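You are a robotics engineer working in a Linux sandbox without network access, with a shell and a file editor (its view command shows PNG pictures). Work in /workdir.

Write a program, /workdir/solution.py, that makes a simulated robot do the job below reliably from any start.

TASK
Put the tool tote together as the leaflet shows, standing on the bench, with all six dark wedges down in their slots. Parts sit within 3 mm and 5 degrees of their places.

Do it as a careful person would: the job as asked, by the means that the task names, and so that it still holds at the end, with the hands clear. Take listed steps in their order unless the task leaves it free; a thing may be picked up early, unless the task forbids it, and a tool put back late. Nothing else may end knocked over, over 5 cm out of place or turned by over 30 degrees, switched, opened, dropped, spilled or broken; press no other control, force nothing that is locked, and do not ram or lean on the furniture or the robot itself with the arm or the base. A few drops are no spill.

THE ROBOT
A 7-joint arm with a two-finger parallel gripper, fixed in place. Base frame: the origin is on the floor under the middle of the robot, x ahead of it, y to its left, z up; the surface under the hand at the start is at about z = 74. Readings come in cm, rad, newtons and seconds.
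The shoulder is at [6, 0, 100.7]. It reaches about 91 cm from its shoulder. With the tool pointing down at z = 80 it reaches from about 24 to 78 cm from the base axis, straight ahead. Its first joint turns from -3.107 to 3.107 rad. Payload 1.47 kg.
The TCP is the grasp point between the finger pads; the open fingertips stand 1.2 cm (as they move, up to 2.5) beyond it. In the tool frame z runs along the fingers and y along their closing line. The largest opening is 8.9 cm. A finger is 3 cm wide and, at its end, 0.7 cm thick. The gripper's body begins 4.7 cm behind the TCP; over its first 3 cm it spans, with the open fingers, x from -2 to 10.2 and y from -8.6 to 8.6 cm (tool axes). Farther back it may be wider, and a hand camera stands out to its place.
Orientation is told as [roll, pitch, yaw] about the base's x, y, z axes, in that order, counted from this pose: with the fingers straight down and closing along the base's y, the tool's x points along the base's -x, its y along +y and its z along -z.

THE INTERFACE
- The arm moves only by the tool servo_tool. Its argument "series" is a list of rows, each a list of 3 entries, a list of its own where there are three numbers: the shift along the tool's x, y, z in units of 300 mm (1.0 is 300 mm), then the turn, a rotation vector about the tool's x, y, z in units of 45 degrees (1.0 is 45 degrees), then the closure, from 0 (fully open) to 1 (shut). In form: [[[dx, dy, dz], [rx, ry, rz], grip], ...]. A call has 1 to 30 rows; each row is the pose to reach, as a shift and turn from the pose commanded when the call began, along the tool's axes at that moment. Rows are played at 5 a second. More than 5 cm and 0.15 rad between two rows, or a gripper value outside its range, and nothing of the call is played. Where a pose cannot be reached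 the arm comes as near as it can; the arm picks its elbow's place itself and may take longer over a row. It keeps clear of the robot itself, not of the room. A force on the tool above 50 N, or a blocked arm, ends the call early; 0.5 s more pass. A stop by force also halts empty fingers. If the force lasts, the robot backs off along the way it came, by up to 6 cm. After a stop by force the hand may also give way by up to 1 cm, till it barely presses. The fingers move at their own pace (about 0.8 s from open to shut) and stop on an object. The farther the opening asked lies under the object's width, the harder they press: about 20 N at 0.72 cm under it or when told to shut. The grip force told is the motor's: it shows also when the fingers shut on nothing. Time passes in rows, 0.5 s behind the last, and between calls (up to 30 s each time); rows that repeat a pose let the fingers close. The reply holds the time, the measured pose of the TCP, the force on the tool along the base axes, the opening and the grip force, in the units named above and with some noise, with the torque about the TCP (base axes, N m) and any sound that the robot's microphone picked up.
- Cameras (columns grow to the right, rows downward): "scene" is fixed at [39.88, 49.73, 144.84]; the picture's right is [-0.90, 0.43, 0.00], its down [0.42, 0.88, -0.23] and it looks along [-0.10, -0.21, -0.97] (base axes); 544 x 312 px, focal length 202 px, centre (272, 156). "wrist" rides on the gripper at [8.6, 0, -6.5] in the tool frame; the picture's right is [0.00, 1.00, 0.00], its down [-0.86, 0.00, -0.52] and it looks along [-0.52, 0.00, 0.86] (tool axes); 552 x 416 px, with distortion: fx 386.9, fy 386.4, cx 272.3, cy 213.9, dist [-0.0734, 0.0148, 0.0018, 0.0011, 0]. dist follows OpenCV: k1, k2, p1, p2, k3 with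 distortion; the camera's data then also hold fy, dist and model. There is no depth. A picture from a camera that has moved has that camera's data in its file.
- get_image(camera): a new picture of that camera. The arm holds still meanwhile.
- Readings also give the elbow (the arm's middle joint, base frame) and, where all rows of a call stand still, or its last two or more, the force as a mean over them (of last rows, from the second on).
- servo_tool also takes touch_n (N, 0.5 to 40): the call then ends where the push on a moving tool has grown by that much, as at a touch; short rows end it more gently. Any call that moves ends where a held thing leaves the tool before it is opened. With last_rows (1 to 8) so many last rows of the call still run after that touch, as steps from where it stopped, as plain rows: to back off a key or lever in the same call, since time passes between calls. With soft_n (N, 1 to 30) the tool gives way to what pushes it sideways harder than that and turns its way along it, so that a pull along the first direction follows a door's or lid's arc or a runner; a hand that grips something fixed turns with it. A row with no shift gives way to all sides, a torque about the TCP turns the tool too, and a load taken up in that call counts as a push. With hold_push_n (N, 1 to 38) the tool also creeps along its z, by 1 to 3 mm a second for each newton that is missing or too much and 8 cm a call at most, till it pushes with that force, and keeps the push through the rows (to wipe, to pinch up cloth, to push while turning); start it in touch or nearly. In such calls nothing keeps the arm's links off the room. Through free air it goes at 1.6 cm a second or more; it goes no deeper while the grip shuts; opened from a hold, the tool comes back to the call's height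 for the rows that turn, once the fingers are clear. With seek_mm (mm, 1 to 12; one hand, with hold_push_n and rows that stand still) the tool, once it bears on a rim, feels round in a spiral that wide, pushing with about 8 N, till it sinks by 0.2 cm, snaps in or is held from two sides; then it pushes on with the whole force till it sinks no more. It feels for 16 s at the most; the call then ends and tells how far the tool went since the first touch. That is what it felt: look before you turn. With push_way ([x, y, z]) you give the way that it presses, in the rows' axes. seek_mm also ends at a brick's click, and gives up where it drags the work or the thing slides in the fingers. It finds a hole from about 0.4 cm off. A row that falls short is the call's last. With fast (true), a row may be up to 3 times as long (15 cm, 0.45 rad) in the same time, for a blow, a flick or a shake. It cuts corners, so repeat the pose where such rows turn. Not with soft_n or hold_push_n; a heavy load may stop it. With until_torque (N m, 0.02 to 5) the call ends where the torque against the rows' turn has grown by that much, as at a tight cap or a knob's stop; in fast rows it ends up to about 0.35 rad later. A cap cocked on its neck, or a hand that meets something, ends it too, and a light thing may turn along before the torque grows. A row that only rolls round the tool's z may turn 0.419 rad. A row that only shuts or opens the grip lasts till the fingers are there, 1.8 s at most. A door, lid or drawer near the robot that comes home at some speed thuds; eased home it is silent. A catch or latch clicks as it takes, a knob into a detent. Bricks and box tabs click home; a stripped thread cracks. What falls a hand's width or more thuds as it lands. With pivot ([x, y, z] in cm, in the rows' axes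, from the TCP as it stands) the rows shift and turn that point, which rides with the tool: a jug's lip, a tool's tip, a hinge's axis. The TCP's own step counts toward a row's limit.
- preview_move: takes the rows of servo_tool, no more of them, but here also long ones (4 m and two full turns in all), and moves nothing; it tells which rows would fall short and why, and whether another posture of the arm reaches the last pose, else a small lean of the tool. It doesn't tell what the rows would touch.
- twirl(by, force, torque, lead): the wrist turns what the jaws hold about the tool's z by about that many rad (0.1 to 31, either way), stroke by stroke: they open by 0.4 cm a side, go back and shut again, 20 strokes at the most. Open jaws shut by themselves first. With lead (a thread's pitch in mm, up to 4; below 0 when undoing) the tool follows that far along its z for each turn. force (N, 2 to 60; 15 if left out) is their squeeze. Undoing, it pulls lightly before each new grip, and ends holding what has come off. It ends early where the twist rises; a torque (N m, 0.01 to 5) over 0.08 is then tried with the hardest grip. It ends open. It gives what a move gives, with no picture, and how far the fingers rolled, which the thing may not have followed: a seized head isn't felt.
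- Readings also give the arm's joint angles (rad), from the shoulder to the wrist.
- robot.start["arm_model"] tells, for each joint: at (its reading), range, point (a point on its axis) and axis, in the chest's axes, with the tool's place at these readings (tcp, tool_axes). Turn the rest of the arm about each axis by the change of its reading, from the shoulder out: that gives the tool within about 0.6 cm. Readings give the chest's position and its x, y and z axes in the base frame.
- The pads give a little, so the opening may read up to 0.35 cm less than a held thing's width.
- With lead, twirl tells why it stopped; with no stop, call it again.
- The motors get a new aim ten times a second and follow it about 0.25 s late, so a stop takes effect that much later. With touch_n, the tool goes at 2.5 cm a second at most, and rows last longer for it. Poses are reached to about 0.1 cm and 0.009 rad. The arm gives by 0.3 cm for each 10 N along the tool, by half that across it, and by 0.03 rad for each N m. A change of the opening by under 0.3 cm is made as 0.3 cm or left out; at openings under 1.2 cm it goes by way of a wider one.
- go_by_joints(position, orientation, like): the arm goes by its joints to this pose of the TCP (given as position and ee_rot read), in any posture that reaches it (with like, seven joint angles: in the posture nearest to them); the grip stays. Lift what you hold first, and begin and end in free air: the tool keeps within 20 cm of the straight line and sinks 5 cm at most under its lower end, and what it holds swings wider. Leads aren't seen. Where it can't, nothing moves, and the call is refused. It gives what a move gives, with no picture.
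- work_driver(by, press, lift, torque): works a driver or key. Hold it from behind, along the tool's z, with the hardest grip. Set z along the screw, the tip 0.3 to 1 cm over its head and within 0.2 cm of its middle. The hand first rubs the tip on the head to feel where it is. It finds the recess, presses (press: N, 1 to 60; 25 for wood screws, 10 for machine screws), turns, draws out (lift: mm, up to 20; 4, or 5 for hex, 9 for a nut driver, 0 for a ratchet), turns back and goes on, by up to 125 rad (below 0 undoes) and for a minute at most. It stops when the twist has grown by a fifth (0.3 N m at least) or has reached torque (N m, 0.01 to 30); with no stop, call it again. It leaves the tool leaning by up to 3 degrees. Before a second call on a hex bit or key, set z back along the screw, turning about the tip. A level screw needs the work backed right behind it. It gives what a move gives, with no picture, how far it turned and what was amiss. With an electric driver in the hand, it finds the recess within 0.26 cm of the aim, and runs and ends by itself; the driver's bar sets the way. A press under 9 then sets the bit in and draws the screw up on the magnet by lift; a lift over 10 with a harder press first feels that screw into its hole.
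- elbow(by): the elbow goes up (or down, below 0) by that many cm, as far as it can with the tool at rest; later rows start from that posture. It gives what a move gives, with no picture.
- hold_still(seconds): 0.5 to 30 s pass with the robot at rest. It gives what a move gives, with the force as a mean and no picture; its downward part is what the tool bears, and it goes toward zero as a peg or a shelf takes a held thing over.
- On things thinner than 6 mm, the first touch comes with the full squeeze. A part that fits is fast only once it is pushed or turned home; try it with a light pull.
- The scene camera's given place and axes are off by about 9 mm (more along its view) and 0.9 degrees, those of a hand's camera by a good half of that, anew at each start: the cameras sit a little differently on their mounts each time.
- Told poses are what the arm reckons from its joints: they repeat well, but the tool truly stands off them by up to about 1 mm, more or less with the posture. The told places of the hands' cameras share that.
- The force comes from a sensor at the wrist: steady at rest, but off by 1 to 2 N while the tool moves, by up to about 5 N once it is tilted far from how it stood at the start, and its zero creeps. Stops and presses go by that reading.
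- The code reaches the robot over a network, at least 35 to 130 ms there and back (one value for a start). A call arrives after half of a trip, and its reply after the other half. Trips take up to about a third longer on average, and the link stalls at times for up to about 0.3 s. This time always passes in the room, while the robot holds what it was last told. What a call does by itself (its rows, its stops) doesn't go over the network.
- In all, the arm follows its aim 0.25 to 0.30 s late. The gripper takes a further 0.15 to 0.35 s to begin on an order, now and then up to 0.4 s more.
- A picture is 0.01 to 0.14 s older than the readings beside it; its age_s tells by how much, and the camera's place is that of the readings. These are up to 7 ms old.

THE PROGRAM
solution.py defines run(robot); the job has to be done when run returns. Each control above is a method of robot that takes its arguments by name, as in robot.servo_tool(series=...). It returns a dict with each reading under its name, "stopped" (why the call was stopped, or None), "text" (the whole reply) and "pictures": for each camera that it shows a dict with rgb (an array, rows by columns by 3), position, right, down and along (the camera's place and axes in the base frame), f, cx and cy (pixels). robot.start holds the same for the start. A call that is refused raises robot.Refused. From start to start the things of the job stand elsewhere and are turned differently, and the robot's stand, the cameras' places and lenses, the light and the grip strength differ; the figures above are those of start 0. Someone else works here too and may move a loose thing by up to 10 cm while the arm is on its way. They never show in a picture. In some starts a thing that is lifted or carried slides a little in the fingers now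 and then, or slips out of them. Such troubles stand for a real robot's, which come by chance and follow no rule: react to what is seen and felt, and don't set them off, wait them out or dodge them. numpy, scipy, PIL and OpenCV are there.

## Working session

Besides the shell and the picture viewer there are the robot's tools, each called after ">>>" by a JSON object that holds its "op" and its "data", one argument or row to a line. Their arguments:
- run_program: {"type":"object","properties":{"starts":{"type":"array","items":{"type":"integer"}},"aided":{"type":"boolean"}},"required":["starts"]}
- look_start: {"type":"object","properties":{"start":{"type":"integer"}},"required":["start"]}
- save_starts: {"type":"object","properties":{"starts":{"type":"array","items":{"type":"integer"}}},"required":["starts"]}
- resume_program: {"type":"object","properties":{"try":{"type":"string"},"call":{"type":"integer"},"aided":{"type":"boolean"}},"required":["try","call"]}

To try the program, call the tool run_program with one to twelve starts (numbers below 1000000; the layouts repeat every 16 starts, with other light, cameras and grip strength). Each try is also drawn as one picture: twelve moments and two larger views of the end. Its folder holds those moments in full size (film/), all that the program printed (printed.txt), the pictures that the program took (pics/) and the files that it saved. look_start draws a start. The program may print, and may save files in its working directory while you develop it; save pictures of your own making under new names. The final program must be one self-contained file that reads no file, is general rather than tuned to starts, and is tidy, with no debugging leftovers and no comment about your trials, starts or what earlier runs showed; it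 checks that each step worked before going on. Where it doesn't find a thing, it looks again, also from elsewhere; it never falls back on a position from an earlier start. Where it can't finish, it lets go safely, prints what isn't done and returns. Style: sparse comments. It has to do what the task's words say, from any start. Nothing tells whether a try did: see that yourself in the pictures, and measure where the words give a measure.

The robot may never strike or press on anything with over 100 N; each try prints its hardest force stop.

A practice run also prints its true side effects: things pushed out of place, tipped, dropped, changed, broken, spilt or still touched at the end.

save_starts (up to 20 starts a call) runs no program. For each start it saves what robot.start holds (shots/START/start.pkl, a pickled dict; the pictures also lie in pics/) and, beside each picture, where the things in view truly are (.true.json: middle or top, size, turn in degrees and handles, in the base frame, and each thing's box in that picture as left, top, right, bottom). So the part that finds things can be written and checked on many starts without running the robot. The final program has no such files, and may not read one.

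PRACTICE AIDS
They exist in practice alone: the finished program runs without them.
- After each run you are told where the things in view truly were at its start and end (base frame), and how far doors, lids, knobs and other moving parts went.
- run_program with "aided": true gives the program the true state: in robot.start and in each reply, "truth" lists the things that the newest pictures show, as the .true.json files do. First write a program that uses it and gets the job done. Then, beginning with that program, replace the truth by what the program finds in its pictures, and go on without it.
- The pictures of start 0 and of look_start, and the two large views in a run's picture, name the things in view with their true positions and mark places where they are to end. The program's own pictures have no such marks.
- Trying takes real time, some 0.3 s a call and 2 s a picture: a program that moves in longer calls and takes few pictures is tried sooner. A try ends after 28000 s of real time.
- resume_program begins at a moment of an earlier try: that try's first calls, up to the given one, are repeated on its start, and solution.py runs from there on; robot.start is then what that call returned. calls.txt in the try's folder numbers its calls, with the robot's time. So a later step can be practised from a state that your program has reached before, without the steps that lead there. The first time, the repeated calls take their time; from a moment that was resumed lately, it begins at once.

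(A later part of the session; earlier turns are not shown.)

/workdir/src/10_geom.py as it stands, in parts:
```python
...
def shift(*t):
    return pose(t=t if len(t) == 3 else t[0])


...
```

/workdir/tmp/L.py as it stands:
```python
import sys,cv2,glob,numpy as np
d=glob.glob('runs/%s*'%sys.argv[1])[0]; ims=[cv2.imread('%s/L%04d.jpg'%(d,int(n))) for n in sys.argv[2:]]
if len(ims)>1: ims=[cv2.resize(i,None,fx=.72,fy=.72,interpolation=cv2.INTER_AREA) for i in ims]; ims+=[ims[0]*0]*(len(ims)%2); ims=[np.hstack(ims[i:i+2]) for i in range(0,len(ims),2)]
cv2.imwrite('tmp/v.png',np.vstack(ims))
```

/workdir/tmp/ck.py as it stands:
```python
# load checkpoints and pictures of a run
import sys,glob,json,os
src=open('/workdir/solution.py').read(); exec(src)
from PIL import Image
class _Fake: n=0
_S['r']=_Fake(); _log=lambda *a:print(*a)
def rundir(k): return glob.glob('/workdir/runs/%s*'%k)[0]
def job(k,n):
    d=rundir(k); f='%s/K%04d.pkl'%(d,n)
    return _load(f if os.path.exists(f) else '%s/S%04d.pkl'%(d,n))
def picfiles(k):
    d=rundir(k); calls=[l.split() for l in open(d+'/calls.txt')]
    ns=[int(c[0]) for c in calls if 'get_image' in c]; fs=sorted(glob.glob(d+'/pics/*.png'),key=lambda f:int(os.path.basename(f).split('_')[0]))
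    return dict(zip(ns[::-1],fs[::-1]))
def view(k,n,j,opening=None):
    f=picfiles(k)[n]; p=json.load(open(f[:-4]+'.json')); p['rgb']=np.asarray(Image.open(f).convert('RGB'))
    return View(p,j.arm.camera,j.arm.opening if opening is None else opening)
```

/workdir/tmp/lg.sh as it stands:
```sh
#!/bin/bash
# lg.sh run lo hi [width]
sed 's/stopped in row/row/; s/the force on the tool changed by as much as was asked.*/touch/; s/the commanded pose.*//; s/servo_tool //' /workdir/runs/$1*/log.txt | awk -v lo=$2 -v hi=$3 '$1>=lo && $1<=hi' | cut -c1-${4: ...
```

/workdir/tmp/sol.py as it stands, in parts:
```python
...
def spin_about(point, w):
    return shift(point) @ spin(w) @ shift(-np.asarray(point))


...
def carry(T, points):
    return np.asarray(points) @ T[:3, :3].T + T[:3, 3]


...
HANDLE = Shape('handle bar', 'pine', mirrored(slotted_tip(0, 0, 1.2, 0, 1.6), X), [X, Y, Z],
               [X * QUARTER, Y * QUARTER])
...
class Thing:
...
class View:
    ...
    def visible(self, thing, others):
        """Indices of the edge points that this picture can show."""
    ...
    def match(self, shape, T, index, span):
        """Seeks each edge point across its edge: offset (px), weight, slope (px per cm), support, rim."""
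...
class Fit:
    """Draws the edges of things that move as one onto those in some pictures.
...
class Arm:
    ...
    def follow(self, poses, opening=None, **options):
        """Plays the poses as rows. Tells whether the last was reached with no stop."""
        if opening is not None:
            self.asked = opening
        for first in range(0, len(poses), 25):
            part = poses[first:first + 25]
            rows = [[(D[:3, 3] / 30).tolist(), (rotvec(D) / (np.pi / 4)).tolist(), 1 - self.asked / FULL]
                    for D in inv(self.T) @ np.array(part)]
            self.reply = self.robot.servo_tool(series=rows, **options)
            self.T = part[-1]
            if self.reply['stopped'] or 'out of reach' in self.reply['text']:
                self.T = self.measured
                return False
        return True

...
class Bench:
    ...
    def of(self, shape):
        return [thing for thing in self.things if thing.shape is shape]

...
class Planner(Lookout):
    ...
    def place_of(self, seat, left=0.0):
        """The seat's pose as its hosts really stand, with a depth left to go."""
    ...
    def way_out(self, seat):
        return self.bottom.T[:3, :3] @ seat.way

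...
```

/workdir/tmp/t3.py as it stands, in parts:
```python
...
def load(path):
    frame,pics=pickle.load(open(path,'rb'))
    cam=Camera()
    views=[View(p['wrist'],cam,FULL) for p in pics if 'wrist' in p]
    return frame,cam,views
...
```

```bash
cd /workdir; for s in 222 223 224 225 227 228 229 230 231 232; do echo "== $s"; n=$(grep -n "align 4.0" runs/026_start$s/log.txt | head -1 | cut -d: -f1); tail -n +$n runs/026_start$s/log.txt | sed 's/stopped in row/row/; s/the force on the tool changed by as much as was asked.*/touch/; s/servo_tool //' | awk '/== next wedge/{exit} {print}' | grep -E "creep|check|TROUBLE|push" | cut -c1-120 | head -14; done
```

```text
== 222
 130   creep False steps 3 of 0.7 F [-1.9, -1.8, -1.7, 1.1]
 135   creep False steps 2 of 0.7 F [-1.6, -0.8, 1.7]
 140   creep False steps 2 of 0.7 F [-1.8, -1.5, 0.9]
 153   creep True steps 11 of 1.05 F [-1.0, -0.1, 0.3, 1.1, 1.1, 1.3, 1.3, 1.0, 1.0, 0.6, 0.8, 0.9]
 166   creep True steps 7 of 0.7 F [0.3, 0.4, 0.6, 1.4, 2.1, 2.5, 2.4, 2.6]
 169 check True False [-0.09, -0.02, 0.0] [-0.0, 0.0, 0.001]
 184   creep False steps 3 of 0.7 F [-1.5, -1.5, -1.5, 1.5]
 189   creep False steps 2 of 0.7 F [-1.5, -1.3, 1.6]
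 194   creep False steps 2 of 0.7 F [-1.4, -1.4, 1.4]
 207   creep True steps 11 of 1.07 F [0.5, 0.5, 1.1, 1.2, 1.4, 1.5, 1.6, 1.5, 1.6, 1.5, 1.5, 1.4]
 220   creep True steps 7 of 0.7 F [1.1, 1.6, 1.3, 1.6, 2.2, 2.1, 2.7, 2.3]
 223 check True False [-0.04, -0.01, 0.0] [0.0, -0.0, 0.002]
== 223
  91   creep False steps 1 of 0.7 F [-1.6, 1.1]
  95   creep False steps 1 of 0.7 F [-1.7, 1.0]
  99   creep False steps 1 of 0.7 F [-1.5, 0.8]
 104   creep False steps 2 of 0.7 F [-1.0, -0.3, 2.1]
 109   creep False steps 2 of 0.7 F [-0.6, -0.5, 2.2]
 121   creep True steps 10 of 1.03 F [-0.8, -0.1, 0.8, 0.6, 0.4, 0.6, 0.6, 0.6, 0.9, 1.0, 1.1]
 134   creep True steps 7 of 0.7 F [0.8, 1.0, 0.6, 0.9, 1.1, 1.6, 1.6, 1.6]
 137 check True False [0.01, -0.01, 0.0] [0.0, -0.0, -0.001]
 151   creep False steps 2 of 0.7 F [-1.7, -1.2, 1.5]
 155   creep False steps 1 of 0.7 F [-1.0, 1.2]
 167   creep True steps 10 of 1.0 F [0.0, 0.7, 1.1, 0.7, 0.7, 0.7, 0.8, 0.8, 0.9, 0.9, 1.0]
 180   creep True steps 7 of 0.7 F [1.4, 1.7, 1.7, 1.9, 1.8, 2.6, 2.3, 2.2]
 183 check True False [-0.03, 0.01, 0.0] [0.0, 0.0, 0.002]
== 224
  86   creep False steps 2 of 0.7 F [-1.6, -1.5, 0.9]
  99   creep True steps 11 of 1.11 F [0.6, 1.3, 1.6, 1.7, 1.6, 2.0, 2.0, 1.4, 1.7, 1.3, 0.9, 0.8]
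 112   creep True steps 7 of 0.7 F [0.5, 0.8, 0.8, 1.0, 1.6, 1.6, 1.6, 1.6]
 115 check True False [0.01, -0.02, 0.0] [0.0, 0.0, 0.003]
 129   creep False steps 2 of 0.7 F [-1.4, -0.5, 1.5]
 141   creep True steps 10 of 1.03 F [-0.6, -0.6, 0.5, 0.9, 1.2, 1.4, 1.3, 1.3, 0.9, 1.1, 1.1]
 154   creep True steps 7 of 0.7 F [0.7, 0.5, 0.8, 1.7, 2.2, 2.2, 2.2, 2.1]
 157 check True False [0.0, -0.01, 0.0] [-0.0, 0.0, 0.002]
== 225
 167   creep False steps 3 of 0.7 F [-1.4, -1.4, -0.7, 1.7]
 172   creep False steps 2 of 0.7 F [-1.6, -1.0, 1.5]
 178   creep False steps 3 of 0.7 F [-1.4, -1.1, -0.2, 2.1]
 184   creep False steps 3 of 0.7 F [-1.2, -0.9, -0.2, 2.1]
 197   creep True steps 11 of 1.11 F [0.1, 1.0, 1.2, 1.4, 1.5, 1.4, 1.3, 1.2, 1.3, 1.3, 1.3, 1.3]
 210   creep True steps 7 of 0.7 F [2.2, 2.0, 1.8, 1.7, 1.8, 2.7, 2.6, 2.7]
 213 check True False [-0.05, 0.01, 0.0] [0.0, -0.0, 0.001]
 231   creep False steps 6 of 2.5 F [-0.3, -0.6, -0.7, -0.9, -0.7, -0.0, 0.3]
 250   creep False steps 3 of 0.7 F [-1.6, -1.3, -0.6, 2.0]
 254   creep False steps 1 of 0.7 F [-0.9, 1.5]
 259   creep False steps 2 of 0.7 F [-0.9, -0.2, 2.1]
 271   creep True steps 10 of 1.05 F [-0.7, -0.1, 0.1, 0.3, 0.4, 0.7, 0.5, 0.2, 0.0, 0.7, 0.7]
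 284   creep True steps 7 of 0.7 F [0.2, 0.3, 0.7, 1.0, 1.4, 1.4, 1.8, 1.3]
 287 check True False [-0.1, -0.01, 0.0] [0.0, -0.0, -0.0]
== 227
  84   creep False steps 3 of 0.7 F [-1.7, -1.7, -1.7, 0.8]
  90   creep False steps 3 of 0.7 F [-1.8, -1.7, -0.8, 1.6]
  95   creep False steps 2 of 0.7 F [-1.8, -1.8, 0.2]
 101   creep False steps 3 of 0.7 F [-1.7, -1.8, -1.5, 1.0]
 113   creep True steps 10 of 1.05 F [-0.4, 0.3, 0.7, 1.3, 1.0, 0.8, 0.9, 0.7, 1.0, 1.0, 1.0]
 126   creep True steps 7 of 0.7 F [1.1, 1.0, 1.1, 1.2, 1.6, 1.5, 1.4, 1.6]
 129 check True False [-0.03, 0.0, 0.0] [-0.0, 0.0, -0.004]
 148   creep False steps 7 of 2.5 F [-0.2, -0.2, -0.2, -0.2, -0.2, -0.2, -0.2, 1.0]
 170   creep False steps 7 of 2.5 F [-0.1, -0.1, -0.2, -0.1, -0.1, -0.1, -0.1, 0.7]
 192   creep False steps 5 of 2.5 F [-0.1, -0.2, -0.2, -0.2, -0.2, 1.8]
 210   creep False steps 3 of 0.7 F [-1.8, -1.6, -1.6, 0.9]
 216   creep False steps 3 of 0.7 F [-1.8, -1.8, -1.2, 1.5]
 222   creep False steps 3 of 0.7 F [-1.8, -1.6, -1.0, 1.7]
 227   creep False steps 2 of 0.7 F [-1.8, -1.8, 0.6]
== 228
  86   creep False steps 2 of 0.7 F [-1.5, -0.6, 2.0]
  99   creep True steps 11 of 1.1 F [-0.5, 0.5, 0.9, 0.6, 0.7, 0.6, 0.9, 0.8, 1.2, 1.0, 1.0, 0.9]
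 112   creep True steps 7 of 0.7 F [1.3, 1.0, 1.1, 1.4, 2.0, 1.5, 1.9, 1.8]
 115 check True False [-0.03, 0.04, 0.0] [-0.0, 0.0, 0.002]
 133   creep False steps 6 of 2.5 F [0.1, 0.1, 0.2, 0.2, 0.2, 0.7, 2.7]
 151   creep False steps 2 of 0.7 F [-1.4, -0.5, 1.8]
 164   creep True steps 11 of 1.05 F [0.5, 0.9, 1.1, 1.4, 1.4, 1.4, 1.3, 1.2, 1.2, 1.1, 1.2, 0.7]
 177   creep True steps 7 of 0.7 F [0.0, 0.7, 0.5, 0.9, 1.7, 1.9, 2.0, 1.8]
 180 check True False [-0.04, -0.03, 0.0] [-0.0, 0.0, -0.003]
== 229
 131   creep False steps 3 of 0.7 F [-1.7, -1.0, -0.8, 1.8]
 136   creep False steps 2 of 0.7 F [-1.6, -0.8, 1.9]
 141   creep False steps 2 of 0.7 F [-1.0, -0.2, 2.2]
 146   creep False steps 2 of 0.7 F [-1.0, -0.2, 2.2]
 151   creep False steps 2 of 0.7 F [-1.0, -1.0, 1.9]
 164   creep True steps 11 of 1.07 F [-0.1, 1.0, 1.5, 1.8, 1.4, 1.4, 1.3, 1.3, 1.4, 1.2, 1.3, 1.4]
 177   creep True steps 7 of 0.7 F [1.9, 1.6, 1.7, 1.8, 1.9, 2.1, 2.1, 2.1]
 180 check True False [-0.04, 0.0, 0.0] [0.0, -0.0, -0.003]
 194   creep False steps 2 of 0.7 F [-1.7, -1.5, 1.4]
 198   creep False steps 1 of 0.7 F [-0.9, 1.6]
 203   creep False steps 2 of 0.7 F [-1.5, -0.9, 2.0]
 216   creep True steps 11 of 1.1 F [-0.4, 0.2, 0.5, 0.6, 0.7, 0.6, 0.6, 0.7, 0.8, 0.6, 0.6, 0.7]
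 229   creep True steps 7 of 0.7 F [0.6, 0.7, 1.3, 1.4, 1.8, 2.3, 1.9, 2.1]
 232 check True False [-0.08, 0.01, 0.0] [-0.0, -0.0, -0.0]
== 230
 137   creep False steps 1 of 0.7 F [-1.8, 1.0]
 142   creep False steps 2 of 0.7 F [-2.0, -1.3, 1.9]
 146   creep False steps 1 of 0.7 F [-1.7, 1.5]
 151   creep False steps 2 of 0.7 F [-1.9, -0.9, 2.1]
 164   creep True steps 11 of 1.05 F [-0.6, 0.3, 0.5, 0.9, 0.7, 0.6, 0.5, 0.7, 0.8, 0.7, 0.8, 0.8]
 185   creep True steps 7 of 0.7 F [1.5, 2.3, 1.7, 1.9, 1.7, 2.0, 1.7, 1.6]
 188 check True False [0.01, 0.01, 0.0] [0.0, 0.0, -0.002]
 206   creep False steps 6 of 2.5 F [-0.2, -0.2, -0.4, -0.3, -0.3, 0.1, 2.3]
 225   creep False steps 3 of 0.7 F [-2.0, -2.0, -1.0, 1.8]
 230   creep False steps 2 of 0.7 F [-1.9, -1.4, 1.8]
 243   creep True steps 11 of 1.05 F [0.0, 0.9, 1.1, 1.4, 1.7, 1.7, 1.5, 1.3, 1.2, 1.4, 1.3, 1.3]
 256   creep True steps 7 of 0.7 F [1.6, 1.4, 1.4, 2.2, 2.3, 2.3, 2.9, 2.5]
 259 check True False [-0.11, 0.03, -0.0] [-0.0, 0.0, 0.004]
== 231
 134   creep False steps 4 of 0.7 F [-1.2, -1.3, -1.3, -0.9, 1.7]
 140   creep False steps 3 of 0.7 F [-1.6, -1.6, -0.3, 1.9]
 146   creep False steps 3 of 0.7 F [-1.0, -1.3, -0.6, 1.9]
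 159   creep True steps 11 of 1.09 F [0.7, 1.1, 1.6, 2.0, 1.9, 2.2, 2.0, 2.1, 2.1, 2.0, 2.1, 2.2]
 172   creep True steps 7 of 0.7 F [3.0, 2.8, 2.8, 2.9, 3.0, 3.2, 3.3, 3.2]
 175 check True False [-0.08, 0.01, 0.0] [-0.0, -0.0, 0.001]
 189   creep False steps 2 of 0.7 F [-1.6, -1.2, 1.1]
 194   creep False steps 2 of 0.7 F [-1.5, -0.8, 1.6]
 199   creep False steps 2 of 0.7 F [-1.2, 0.2, 2.1]
 212   creep True steps 11 of 1.13 F [-0.6, 0.4, 0.9, 1.2, 1.1, 1.1, 0.7, 0.6, 0.6, 0.9, 0.9, 1.0]
 227   creep True steps 7 of 0.7 F [1.1, 1.3, 1.6, 1.7, 2.3, 2.1, 2.3, 2.2]
 230 check True False [-0.01, 0.02, 0.0] [-0.0, 0.0, -0.001]
== 232
 139   creep False steps 4 of 0.7 F [-1.3, -1.3, -1.3, -0.3, 2.1]
 144   creep False steps 2 of 0.7 F [-1.4, -0.9, 1.6]
 150   creep False steps 3 of 0.7 F [-1.2, -0.5, -0.3, 2.2]
 163   creep True steps 11 of 1.05 F [0.0, 0.9, 1.1, 1.2, 1.2, 1.7, 2.2, 2.2, 2.1, 1.8, 1.6, 1.7]
 180   creep True steps 7 of 0.7 F [2.0, 1.9, 2.0, 1.9, 2.0, 2.1, 2.1, 2.2]
 183 check True False [-0.11, -0.03, 0.0] [-0.0, 0.0, 0.006]
 200   creep False steps 5 of 2.5 F [-1.6, -1.7, -1.7, -1.6, -1.6, -0.9]
 218   creep False steps 2 of 0.7 F [-1.3, -1.3, 0.3]
 223   creep False steps 2 of 0.7 F [-1.3, -1.3, 0.8]
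 229   creep False steps 3 of 0.7 F [-1.3, -1.2, -0.5, 2.0]
 241   creep True steps 10 of 1.03 F [-0.6, -0.1, 0.3, 0.7, 0.8, 0.6, 0.7, 0.9, 0.8, 0.7, 0.9]
 258   creep True steps 7 of 0.7 F [0.6, 0.9, 1.4, 1.9, 2.0, 2.1, 2.2, 2.2]
 261 check True False [-0.04, -0.02, 0.0] [0.0, 0.0, 0.002]
```

```bash
cd /workdir; for s in 222 223 224 225 227 228 229 230 231 232; do echo "== $s"; awk '/== next handle/{h=1} h&&/align 4.0/{p=1} /== next wedge/{if(p)exit} p{print}' runs/026_start$s/log.txt | grep -E "creep|check|TROUBLE|push" | sed 's/check False False/c/; s/creep//; s/steps.*F//' | awk '{$1="";print}' | sed -E 's/^ c \[([-0-9.]+),.*/\1/' | tr '\n' ';' | cut -c1-330; echo; done; python3 tmp/L.py 026_start233 618 628 636 639
```

```text
== 222
 True [-0.2, -0.0, -0.1, -0.0, -0.1, -0.1, 0.0]; True [-0.0, 0.1, 0.1, 0.3, 0.4, 0.1, 0.3, 0.4];3.06; push 2.97;3.06;0.34; check True False [0.19, -0.03, 0.0] [-0.0, -0.0, -0.001]; check True False [0.15, -0.03, 0.0] [0.0, -0.0, -0.001];

== 223
 True [0.9, 0.6, 0.6, 0.3, 0.6, 0.4, 0.5, 0.4]; True [0.2, 0.5, 0.4, 0.5, 0.5, 0.5, 0.4];-2.75; push 2.72;-2.75;-0.31; check True False [-0.08, -0.02, 0.0] [-0.0, -0.0, 0.001];

== 224
 True [-0.6, -0.6, -0.3, -0.3, -0.5, -0.0, -0.2, -0.5]; False [-0.6, 0.4, 0.5, 1.2];3.53; push 3.65;3.59;0.1; check True False [-0.16, 0.05, 0.0] [0.0, 0.0, -0.004];

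== 225
 True [-0.3, -0.2, -0.2, -0.3, -0.3, -0.4, -0.5]; True [-0.4, -0.2, -0.4, -0.2, -0.0, 0.1, -0.4, -0.1, -0.3];-2.92; push 2.93;-2.8;-0.35; check True False [0.01, 0.0, 0.0] [0.0, -0.0, -0.002];

== 227
 True [-0.0, 0.0, -0.0, -0.1, -0.2, 0.0, 0.0, 0.1]; True [0.1, 0.3, 0.1, 0.2, 0.1, 0.1, 0.1];2.99; push 2.96;2.76;0.34; check True False [0.04, -0.01, -0.0] [-0.0, 0.0, 0.002];

== 228
 True [-0.0, 0.0, 0.2, -0.1, -0.3, -0.1]; False [-0.1, -0.1, 0.7, 1.1, 1.1, 1.5];-3.3; push 3.3;-3.3;-0.27; check True False [0.06, -0.0, -0.0] [-0.0, 0.0, -0.0];

== 229
 True [0.3, 0.4, 0.3, 0.4, 0.6, 0.2, 0.2, 0.3]; True [0.4, 0.6, 0.2, 0.3, 0.2, 0.2, 0.2];-3.2; push 3.13;-3.08;-0.28; check True False [0.05, 0.02, 0.0] [0.0, 0.0, 0.0];

== 230
 True [0.4, 0.4, 0.4, 0.4, 0.3, 0.3, 0.3, 0.5]; True [0.3, 0.3, 0.4, 0.4, 0.3, 0.6];2.15; push 2.11;2.97;0.31; check True False [-0.06, 0.07, 0.0] [-0.0, -0.0, -0.004];

== 231
 True [0.2, -0.0, -0.2, -0.2, -0.3, -0.2, -0.1, 0.0, 0.3]; True [0.3, 0.8, 0.9, 1.3, -0.4, 0.1, -0.1];-2.72; push 2.66;-3.08;-0.33; check True False [-0.03, 0.06, -0.0] [-0.0, -0.0, 0.001];

== 232
 True [0.4, 0.6, 0.4, 0.6, 0.4, 0.5, 0.7]; True [0.7, 0.4, 0.4, 0.4, 0.3, 0.3, 0.4];-3.02; push 2.96;-3.01;-0.24; check True False [0.05, -0.0, -0.0] [0.0, 0.0, -0.0];
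```

View /workdir/tmp/v.png

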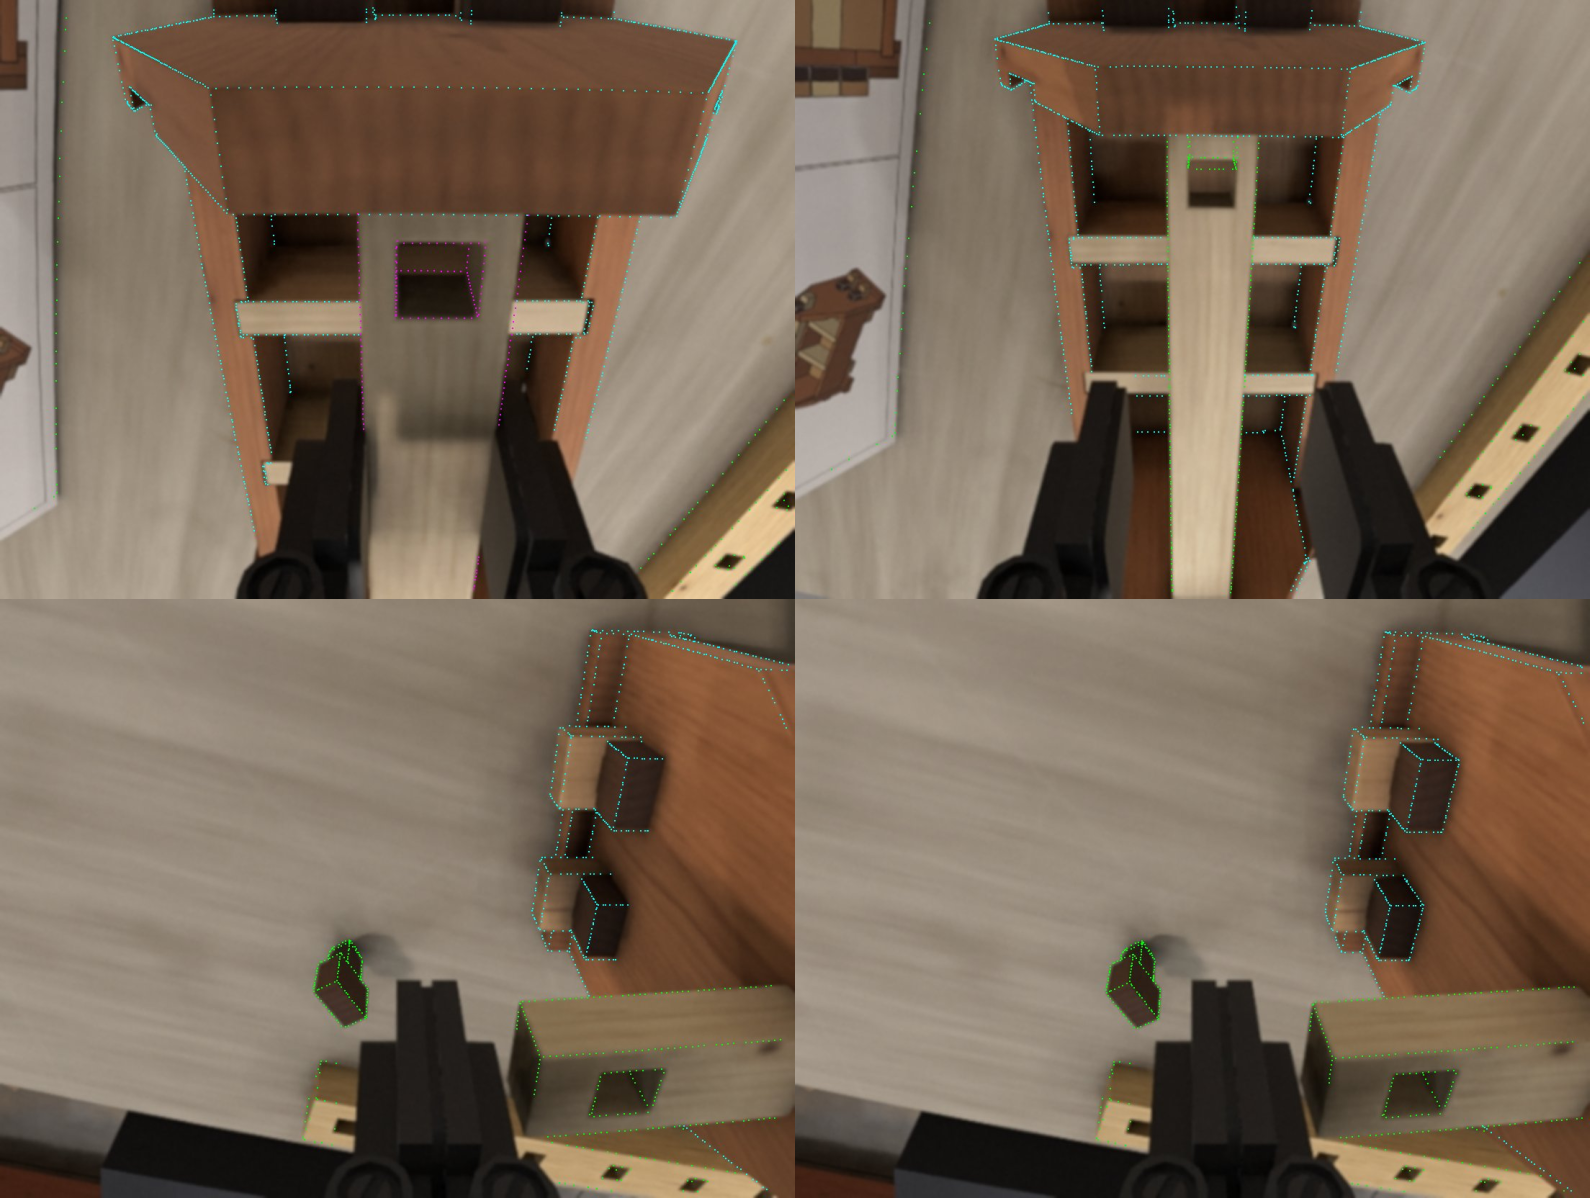

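```bash
cd /workdir; export OMP_NUM_THREADS=1; cat > tmp/b1.py <<'E'
exec(open('/workdir/tmp/ck.py').read()); _log=lambda *a:0
def show(run,ns):
    for n in ns:
        j=job(run,n); v=view(run,n,j); s=j.steps[4][0]; bar=j.of(HANDLE)[0]
        others=[t for t in j.things if t is not bar]
        way=j.way_out(s); out=[]
        hole=carry(j.place_of(s),10.7*s.way+0.8*Z)
        for pitch in (0,0.03,0.06):
            best=None
            for d in np.arange(2.0,5.1,0.1):
                T=spin_about(hole,pitch*np.cross(way,Z))@j.place_of(s,d)
                f=Fit([Thing(HANDLE,T)],[v],others,np.array([.02,.02,.002,.0002,.0002,.002]),T,(3,2,2))
                if best is None or f.merit>best[1].merit: best=d,f
            out.append('p%.2f d%.1f sc %.2f tot %.0f'%(pitch,best[0],best[1].score,best[1].total))
        print(run,n,'held' if j.held else '',' | '.join(out))
show('026_start233',[609,618,628,633,636,639])
show('026_start226',[706,716,725,735,737,741,744])
E
python3 tmp/b1.py; for s in 224 228 231; do grep -n "push" runs/026_start$s/log.txt; done
```

```text
026_start233 609 held p0.00 d4.3 sc 0.81 tot 131 | p0.03 d4.6 sc 0.36 tot 62 | p0.06 d4.8 sc 0.21 tot 39
026_start233 618 held p0.00 d3.6 sc 0.81 tot 117 | p0.03 d2.1 sc 0.36 tot 58 | p0.06 d2.1 sc 0.19 tot 44
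026_start233 628  p0.00 d3.6 sc 0.58 tot 144 | p0.03 d3.8 sc 0.70 tot 167 | p0.06 d3.9 sc 0.83 tot 186
026_start233 633  p0.00 d5.0 sc 0.40 tot 30 | p0.03 d3.9 sc 0.19 tot 32 | p0.06 d4.0 sc 0.88 tot 90
026_start233 636  p0.00 d3.1 sc 0.34 tot 36 | p0.03 d3.2 sc 0.15 tot 33 | p0.06 d3.3 sc 0.72 tot 80
026_start233 639  p0.00 d3.3 sc 0.33 tot 37 | p0.03 d3.5 sc 0.17 tot 29 | p0.06 d3.6 sc 0.86 tot 94
026_start226 706 held p0.00 d4.1 sc 0.21 tot 38 | p0.03 d4.4 sc 0.33 tot 56 | p0.06 d4.6 sc 0.20 tot 47
026_start226 716 held p0.00 d4.2 sc 0.53 tot 61 | p0.03 d4.4 sc 0.26 tot 38 | p0.06 d4.6 sc 0.15 tot 26
026_start226 725 held p0.00 d4.0 sc 0.65 tot 55 | p0.03 d2.1 sc 0.27 tot 39 | p0.06 d2.1 sc 0.15 tot 31
026_start226 735  p0.00 d3.3 sc 0.49 tot 100 | p0.03 d4.9 sc 0.53 tot 145 | p0.06 d4.4 sc 0.83 tot 178
026_start226 737  p0.00 d4.8 sc 0.36 tot 112 | p0.03 d4.3 sc 0.57 tot 142 | p0.06 d4.4 sc 0.79 tot 184
026_start226 741  p0.00 d4.2 sc 0.12 tot 24 | p0.03 d4.3 sc 0.20 tot 34 | p0.06 d4.4 sc 0.33 tot 33
026_start226 744  p0.00 d4.4 sc 0.15 tot 34 | p0.03 d4.5 sc 0.22 tot 25 | p0.06 d3.3 sc 0.13 tot 27
322: 644 push 3.65
334: 688 push 3.3
393: 772 push 2.66
```

```bash
cd /workdir; bash tmp/lg.sh 026_start226 640 699 150 | grep -E "look|check|take" | cut -c1-135; python3 tmp/L.py 026_start226 699 703 706 725
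```

```text
 641 look held 0.81/98 d[-0.03, -0.0, 0.09] r[0.0, -0.007, -0.001] left 25.67 miss [[-0.0, 0.2, -0.1]] rot [0.002, 0.002, -0.003] tote 
 650 look held 0.78/84 d[-0.04, -0.0, 0.09] r[0.0, -0.007, -0.0] left 24.95 miss [[-0.0, 0.3, -0.6]] rot [0.002, 0.003, -0.004] tote 0.
 655 look held 0.87/84 d[-0.02, -0.0, 0.11] r[0.0, -0.01, -0.001] left 24.00 miss [[-0.1, 0.3, -1.3]] rot [0.002, 0.036, 0.009] tote 0.
 659 look held 0.86/80 d[-0.02, -0.0, 0.09] r[0.0, -0.009, -0.001] left 23.20 miss [[-0.1, -0.1, -1.3]] rot [-0.003, 0.031, -0.004] tot
 663 look held 0.88/87 d[-0.02, -0.0, 0.09] r[-0.0, -0.007, -0.001] left 21.75 miss [[-0.1, 0.2, -1.4]] rot [0.002, 0.026, 0.011] tote 
 666 look held 0.66/119 d[-0.02, -0.0, 0.08] r[-0.0, -0.007, -0.0] left 19.85 miss [[-0.1, -0.4, -0.1]] rot [0.001, 0.034, 0.0] tote 0.
 669 look  bar left 19.95 tote 0.79/328 [46.12, 48.03, 73.98] [0.0, -0.001] 
 669 check False False [-19.8, -0.04, -0.84] [-0.024, -0.079, -0.002]
 669 take handle bar [61.2, 35.1, 87.3] G [-9.0, 0.0, 1.75] tilt 0.08 w 2.4 goal 4.6
 674 look  bar left 20.68 tote 0.64/65 [46.11, 48.23, 73.97] [0.045, 0.045] 
 677 look held 0.64/88 d[-0.05, -0.01, 0.05] r[-0.0, -0.012, -0.001] tote 0.00/0 [46.11, 48.23, 73.97] [-0.0, -0.0] 
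 681 look held 0.49/88 d[-0.05, -0.01, 0.08] r[-0.0, -0.014, -0.0] left 17.03 miss [[-0.1, 1.0, -2.6]] rot [-0.002, 0.031, 0.004] tote 
 684 look held 0.50/88 d[-0.04, -0.01, 0.08] r[-0.0, -0.014, 0.0] left 14.03 miss [[-0.1, 0.7, -4.0]] rot [-0.003, 0.032, 0.004] tote 0
 687 look held 0.52/88 d[-0.04, -0.01, 0.09] r[-0.0, -0.015, -0.0] left 11.11 miss [[-0.1, -0.4, -4.6]] rot [-0.002, 0.03, -0.002] tote
 690 look held 0.52/88 d[-0.03, -0.01, 0.09] r[-0.0, -0.015, -0.001] left 8.08 miss [[-0.1, -0.3, -5.5]] rot [-0.002, 0.031, -0.002] to
 693 look held 0.54/88 d[-0.03, -0.01, 0.08] r[-0.0, -0.015, -0.0] left 5.07 miss [[-0.1, -0.9, -6.6]] rot [-0.002, 0.032, -0.003] tote
 696 look held 0.52/88 d[-0.04, -0.01, 0.09] r[-0.0, -0.015, -0.0] left 4.66 miss [[-0.1, 1.2, -6.9]] rot [-0.003, 0.032, 0.005] tote 0
 699 look  bar left 4.69 tote 0.84/242 [46.04, 48.14, 73.95] [0.0, 0.0] 
 699 check False False [-5.51, 0.08, -0.3] [0.006, 0.056, 0.008]
 699 take handle bar [50.1, 44.5, 87.8] G [7.5, 0.0, 2.25] tilt 0.06 w 2.4 goal 3.0
```

View /workdir/tmp/v.png

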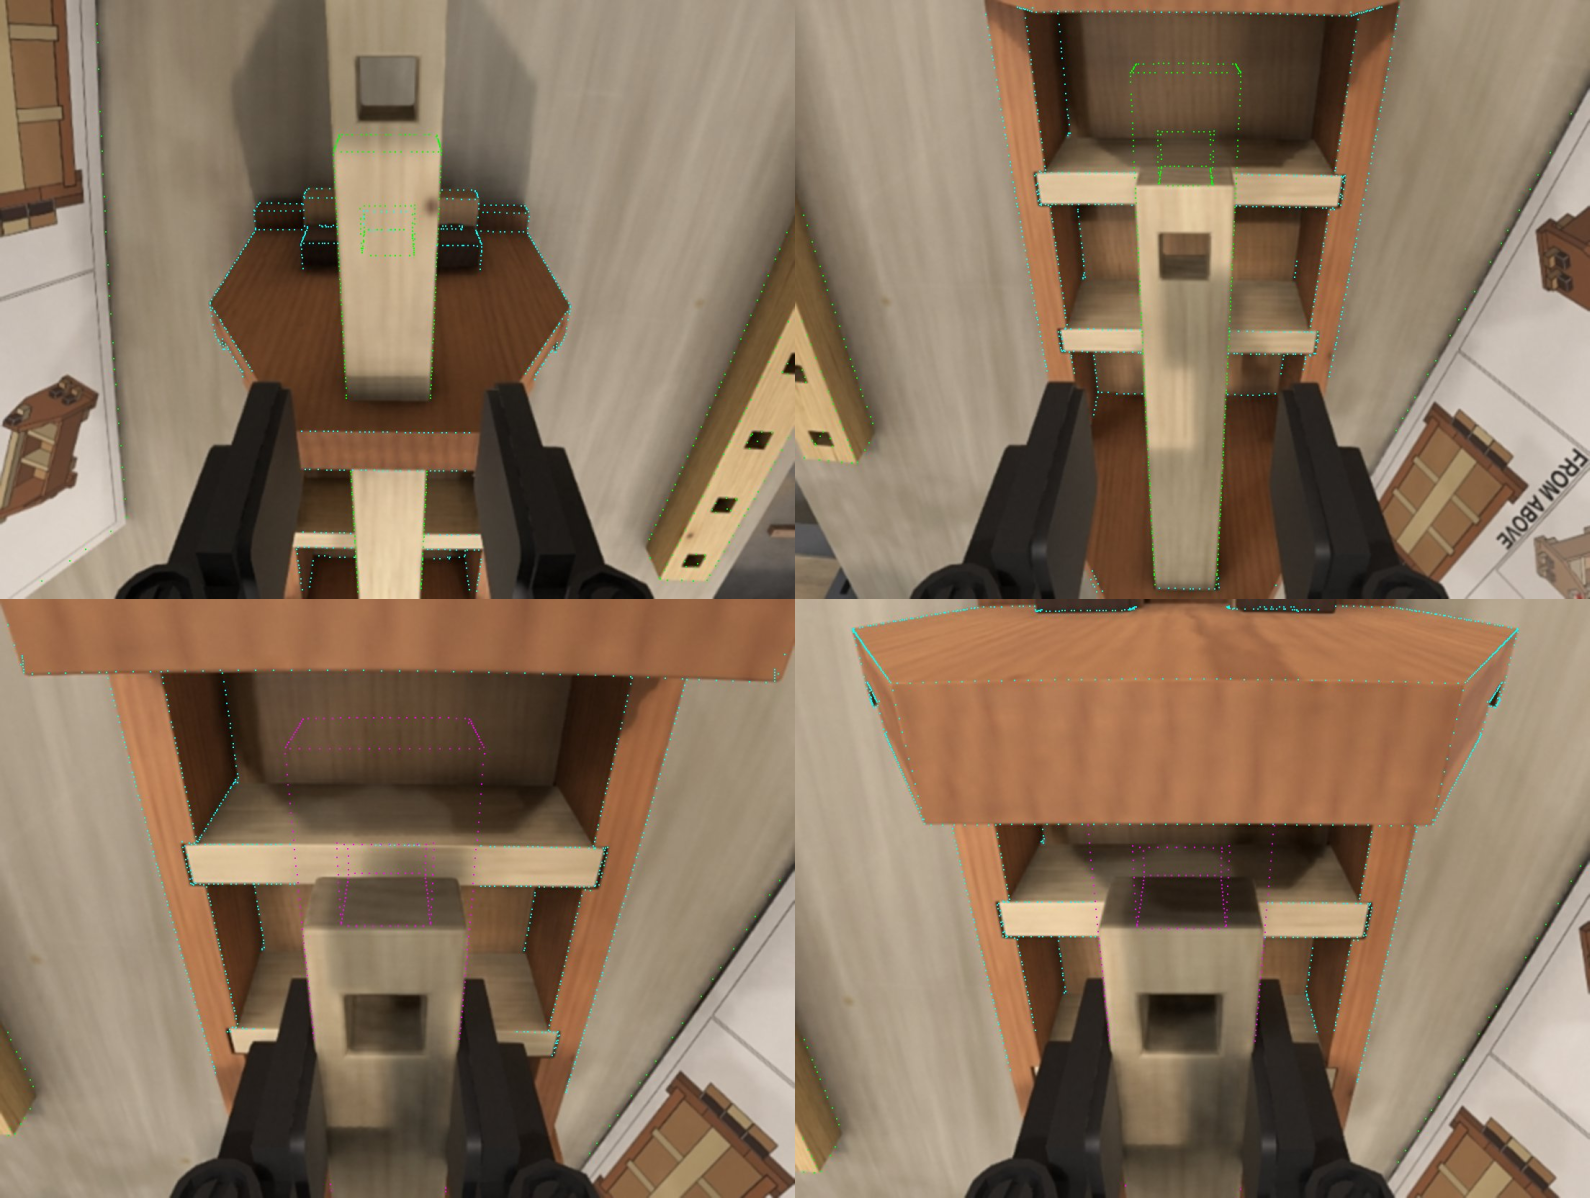

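```bash
cd /workdir; grep -n -A7 "^HANDLE\|^def tenon\|^def slotted\|^def taper" src/10_geom.py | head -50; export OMP_NUM_THREADS=1; cat > tmp/b2.py <<'E'
exec(open('/workdir/tmp/ck.py').read()); _log=lambda *a:0
import pickle
out=[]
offs=np.arange(-80,81)*0.06
for s in range(222,234):
    run='026_start%d'%s; d=rundir(run); on=False; ns=[]
    for l in open(d+'/log.txt'):
        if '== next' in l: on='handle' in l
        if on and ' look' in l and ('left' in l or 'held' in l): ns.append(int(l.split()[0]))
    if s in(226,233): ns=[n for n in ns if n<(745 if s==226 else 645)]
    for n in ns[::1 if s in(226,233) else 2]:
        j=job(run,n); bar=j.of(HANDLE)[0]
        if j.held not in (None,bar): continue
        v=view(run,n,j); others=[t for t in j.things if t is not bar]; rows=[]
        for o in offs:
            T=bar.T@shift(o*X); idx=v.visible(Thing(HANDLE,T),others)
            if len(idx)<1: rows.append(np.zeros((0,4))); continue
            off,w,_,sup,rim=v.match(HANDLE,T,idx,2)
            rows.append(np.c_[sup,w,rim,np.abs(HANDLE.along[idx,0])<0.5].astype(np.float32))
        out.append((s,n,bool(j.held),rows))
pickle.dump(out,open('/workdir/tmp/b2.pkl','wb')); print(len(out))
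E
time python3 tmp/b2.py
```

```text
199:def slotted_tip(x0, y, half, z0, z1):
200-    near, far, slot = 11.445, 12.725, 0.64
201-    return [box(x0, near, y - half, y + half, z0, z1), box(far, 14, y - half, y + half, z0, z1),
202-            box(near, far, y - half, y - slot, z0, z1), box(near, far, y + slot, y + half, z0, z1)]
203-
204-
205-def end_blocks():
206-    def roof(y):
--
236:HANDLE = Shape('handle bar', 'pine', mirrored(slotted_tip(0, 0, 1.2, 0, 1.6), X), [X, Y, Z],
237-               [X * QUARTER, Y * QUARTER])
238-WEDGE = Shape('wedge', 'walnut', wedge_blocks(), [Z], [Y * QUARTER, X * QUARTER, X * 1.222, X * np.pi], 0.08)
239-STAND = Shape('key stand', 'deal', stand_blocks(), [Z], spacing=0.2)
240-LEAFLET = Shape('leaflet', 'paper', [np.r_[box(-21, 21, -9.75, 9.65, 0, 1)[:4], box(-21, 21, 5.4, 5.6, 0, 26.3)[4:]]],
241-                spacing=0.4)
242-
243-
229
real	4m48.677s
user	4m47.304s
sys	0m0.869s
```

```bash
cd /workdir; cat > tmp/b3.py <<'E'
import pickle,numpy as np,sys
out=pickle.load(open('/workdir/tmp/b2.pkl','rb')); offs=np.arange(-80,81)*0.06
def prof(rows,kind):
    p=[]
    for r in rows:
        sup,w,rim,cross=r.T; cross=cross>0; rim=rim>0
        if kind==0: p.append(sup[cross].sum()/(cross.sum()+10))
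        if kind==1: p.append((sup[cross]-0.3).sum()+0.3*(sup[~cross&rim]-0.45).sum())
        if kind==2: p.append((sup[cross]-0.25).sum())
    return np.array(p)
last=None
for s,n,held,rows in out:
    txt=''
    for kind in (1,2):
        p=prof(rows,kind); k=p.argmax(); far=np.abs(offs-offs[k])>0.35; near=np.abs(offs)<0.2
        k2=np.where(far,p,-99).argmax()
        txt+=' | %5.2f %5.1f (2nd %5.2f %5.1f; at0 %5.1f)'%(offs[k],p[k],offs[k2],p[k2],p[near].max())
        if kind==1: flag=abs(offs[k])>0.25
    if flag or abs(offs[k])>0.25: print(s,n,'H' if held else '-',txt)
E
python3 tmp/b3.py | cut -c1-110
```

```text
223 651 H  |  0.54  21.6 (2nd  0.00  21.5; at0  21.5) |  0.00  12.9 (2nd  0.54  12.7; at0  12.9)
225 751 H  | -3.24  21.7 (2nd -2.88  21.6; at0  21.4) | -4.80   0.0 (2nd -4.44   0.0; at0   0.0)
226 669 -  | -1.26  64.0 (2nd -3.96  17.2; at0   1.0) | -1.26  53.3 (2nd -3.96   9.7; at0  -8.0)
226 674 -  | -3.36  40.9 (2nd -4.56  30.2; at0   3.4) | -3.36  20.4 (2nd -4.56  10.2; at0 -11.7)
226 677 H  | -3.30  34.6 (2nd -4.44  11.1; at0  -7.5) | -3.30  26.1 (2nd -3.84   2.6; at0  -8.3)
226 681 H  | -3.30  39.9 (2nd -3.78  10.9; at0 -14.7) | -3.30  32.9 (2nd -3.78   3.8; at0 -14.1)
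226 684 H  | -3.30  39.0 (2nd -3.78  10.9; at0 -13.2) | -3.30  32.8 (2nd -3.78   4.9; at0 -12.6)
226 687 H  | -3.30  39.5 (2nd -4.44  12.7; at0 -12.5) | -3.30  31.6 (2nd -4.44   4.3; at0 -12.9)
226 690 H  | -3.30  39.4 (2nd -3.78  13.0; at0 -12.9) | -3.30  30.2 (2nd -3.78   3.8; at0 -13.1)
226 693 H  | -3.30  38.3 (2nd -4.44  14.6; at0 -11.9) | -3.30  27.8 (2nd -4.44   3.4; at0 -12.5)
226 696 H  | -3.30  39.4 (2nd -4.44  14.0; at0 -12.4) | -3.30  29.2 (2nd -3.78   3.2; at0 -12.6)
226 699 -  | -3.24  54.7 (2nd -4.44  31.6; at0   0.8) | -3.24  28.6 (2nd -4.44   5.5; at0 -15.6)
226 703 -  | -2.58  67.1 (2nd -3.06  34.9; at0   7.5) | -2.58  47.6 (2nd -3.06  16.2; at0  -8.1)
226 706 H  | -2.64  61.8 (2nd -1.26  13.6; at0  -8.4) | -2.64  60.8 (2nd -1.26  14.8; at0  -4.6)
226 710 H  | -2.58  57.2 (2nd -2.22   9.2; at0  -1.8) | -2.58  56.4 (2nd -2.22   7.9; at0   0.2)
226 712 H  | -2.58  51.3 (2nd -2.94   3.3; at0   1.0) | -2.58  50.5 (2nd -2.94   3.1; at0   1.6)
226 714 H  | -2.58  49.4 (2nd  2.58   2.4; at0   1.0) | -2.58  48.6 (2nd -3.60   1.7; at0   1.5)
226 716 H  | -2.58  52.4 (2nd  0.84   4.8; at0   0.2) | -2.58  51.6 (2nd  0.84   5.5; at0   1.3)
226 725 H  | -2.58  34.1 (2nd  1.86   3.0; at0  -1.2) | -2.58  33.4 (2nd  4.08   1.1; at0  -2.1)
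226 735 -  | -1.56  43.8 (2nd -0.72  35.0; at0  20.7) | -1.56  23.7 (2nd -0.72  13.5; at0  -0.3)
226 737 -  | -1.50  42.4 (2nd -1.98  33.2; at0  25.1) | -1.50  21.5 (2nd -1.98  13.1; at0   2.7)
226 741 -  | -0.96  10.6 (2nd -2.34   5.1; at0  -9.7) | -0.96   4.5 (2nd -2.34  -0.5; at0 -12.5)
226 744 -  | -1.14  11.7 (2nd -2.52   6.4; at0  -6.3) | -1.20   5.9 (2nd -2.52   0.7; at0  -8.4)
228 665 H  |  1.50   4.9 (2nd -0.30   4.9; at0   4.9) | -0.60   0.5 (2nd -0.24   0.0; at0   0.0)
230 730 -  | -0.90  46.3 (2nd  0.00  44.9; at0  44.9) | -0.90  22.6 (2nd  0.00  17.3; at0  17.3)
231 679 -  | -1.32  46.9 (2nd -3.84  16.7; at0   4.3) | -1.32  32.0 (2nd -3.84   4.4; at0  -9.4)
233 628 -  |  1.08  35.0 (2nd  0.06  28.2; at0  28.2) |  1.02  14.9 (2nd  0.06   9.1; at0   9.1)
```

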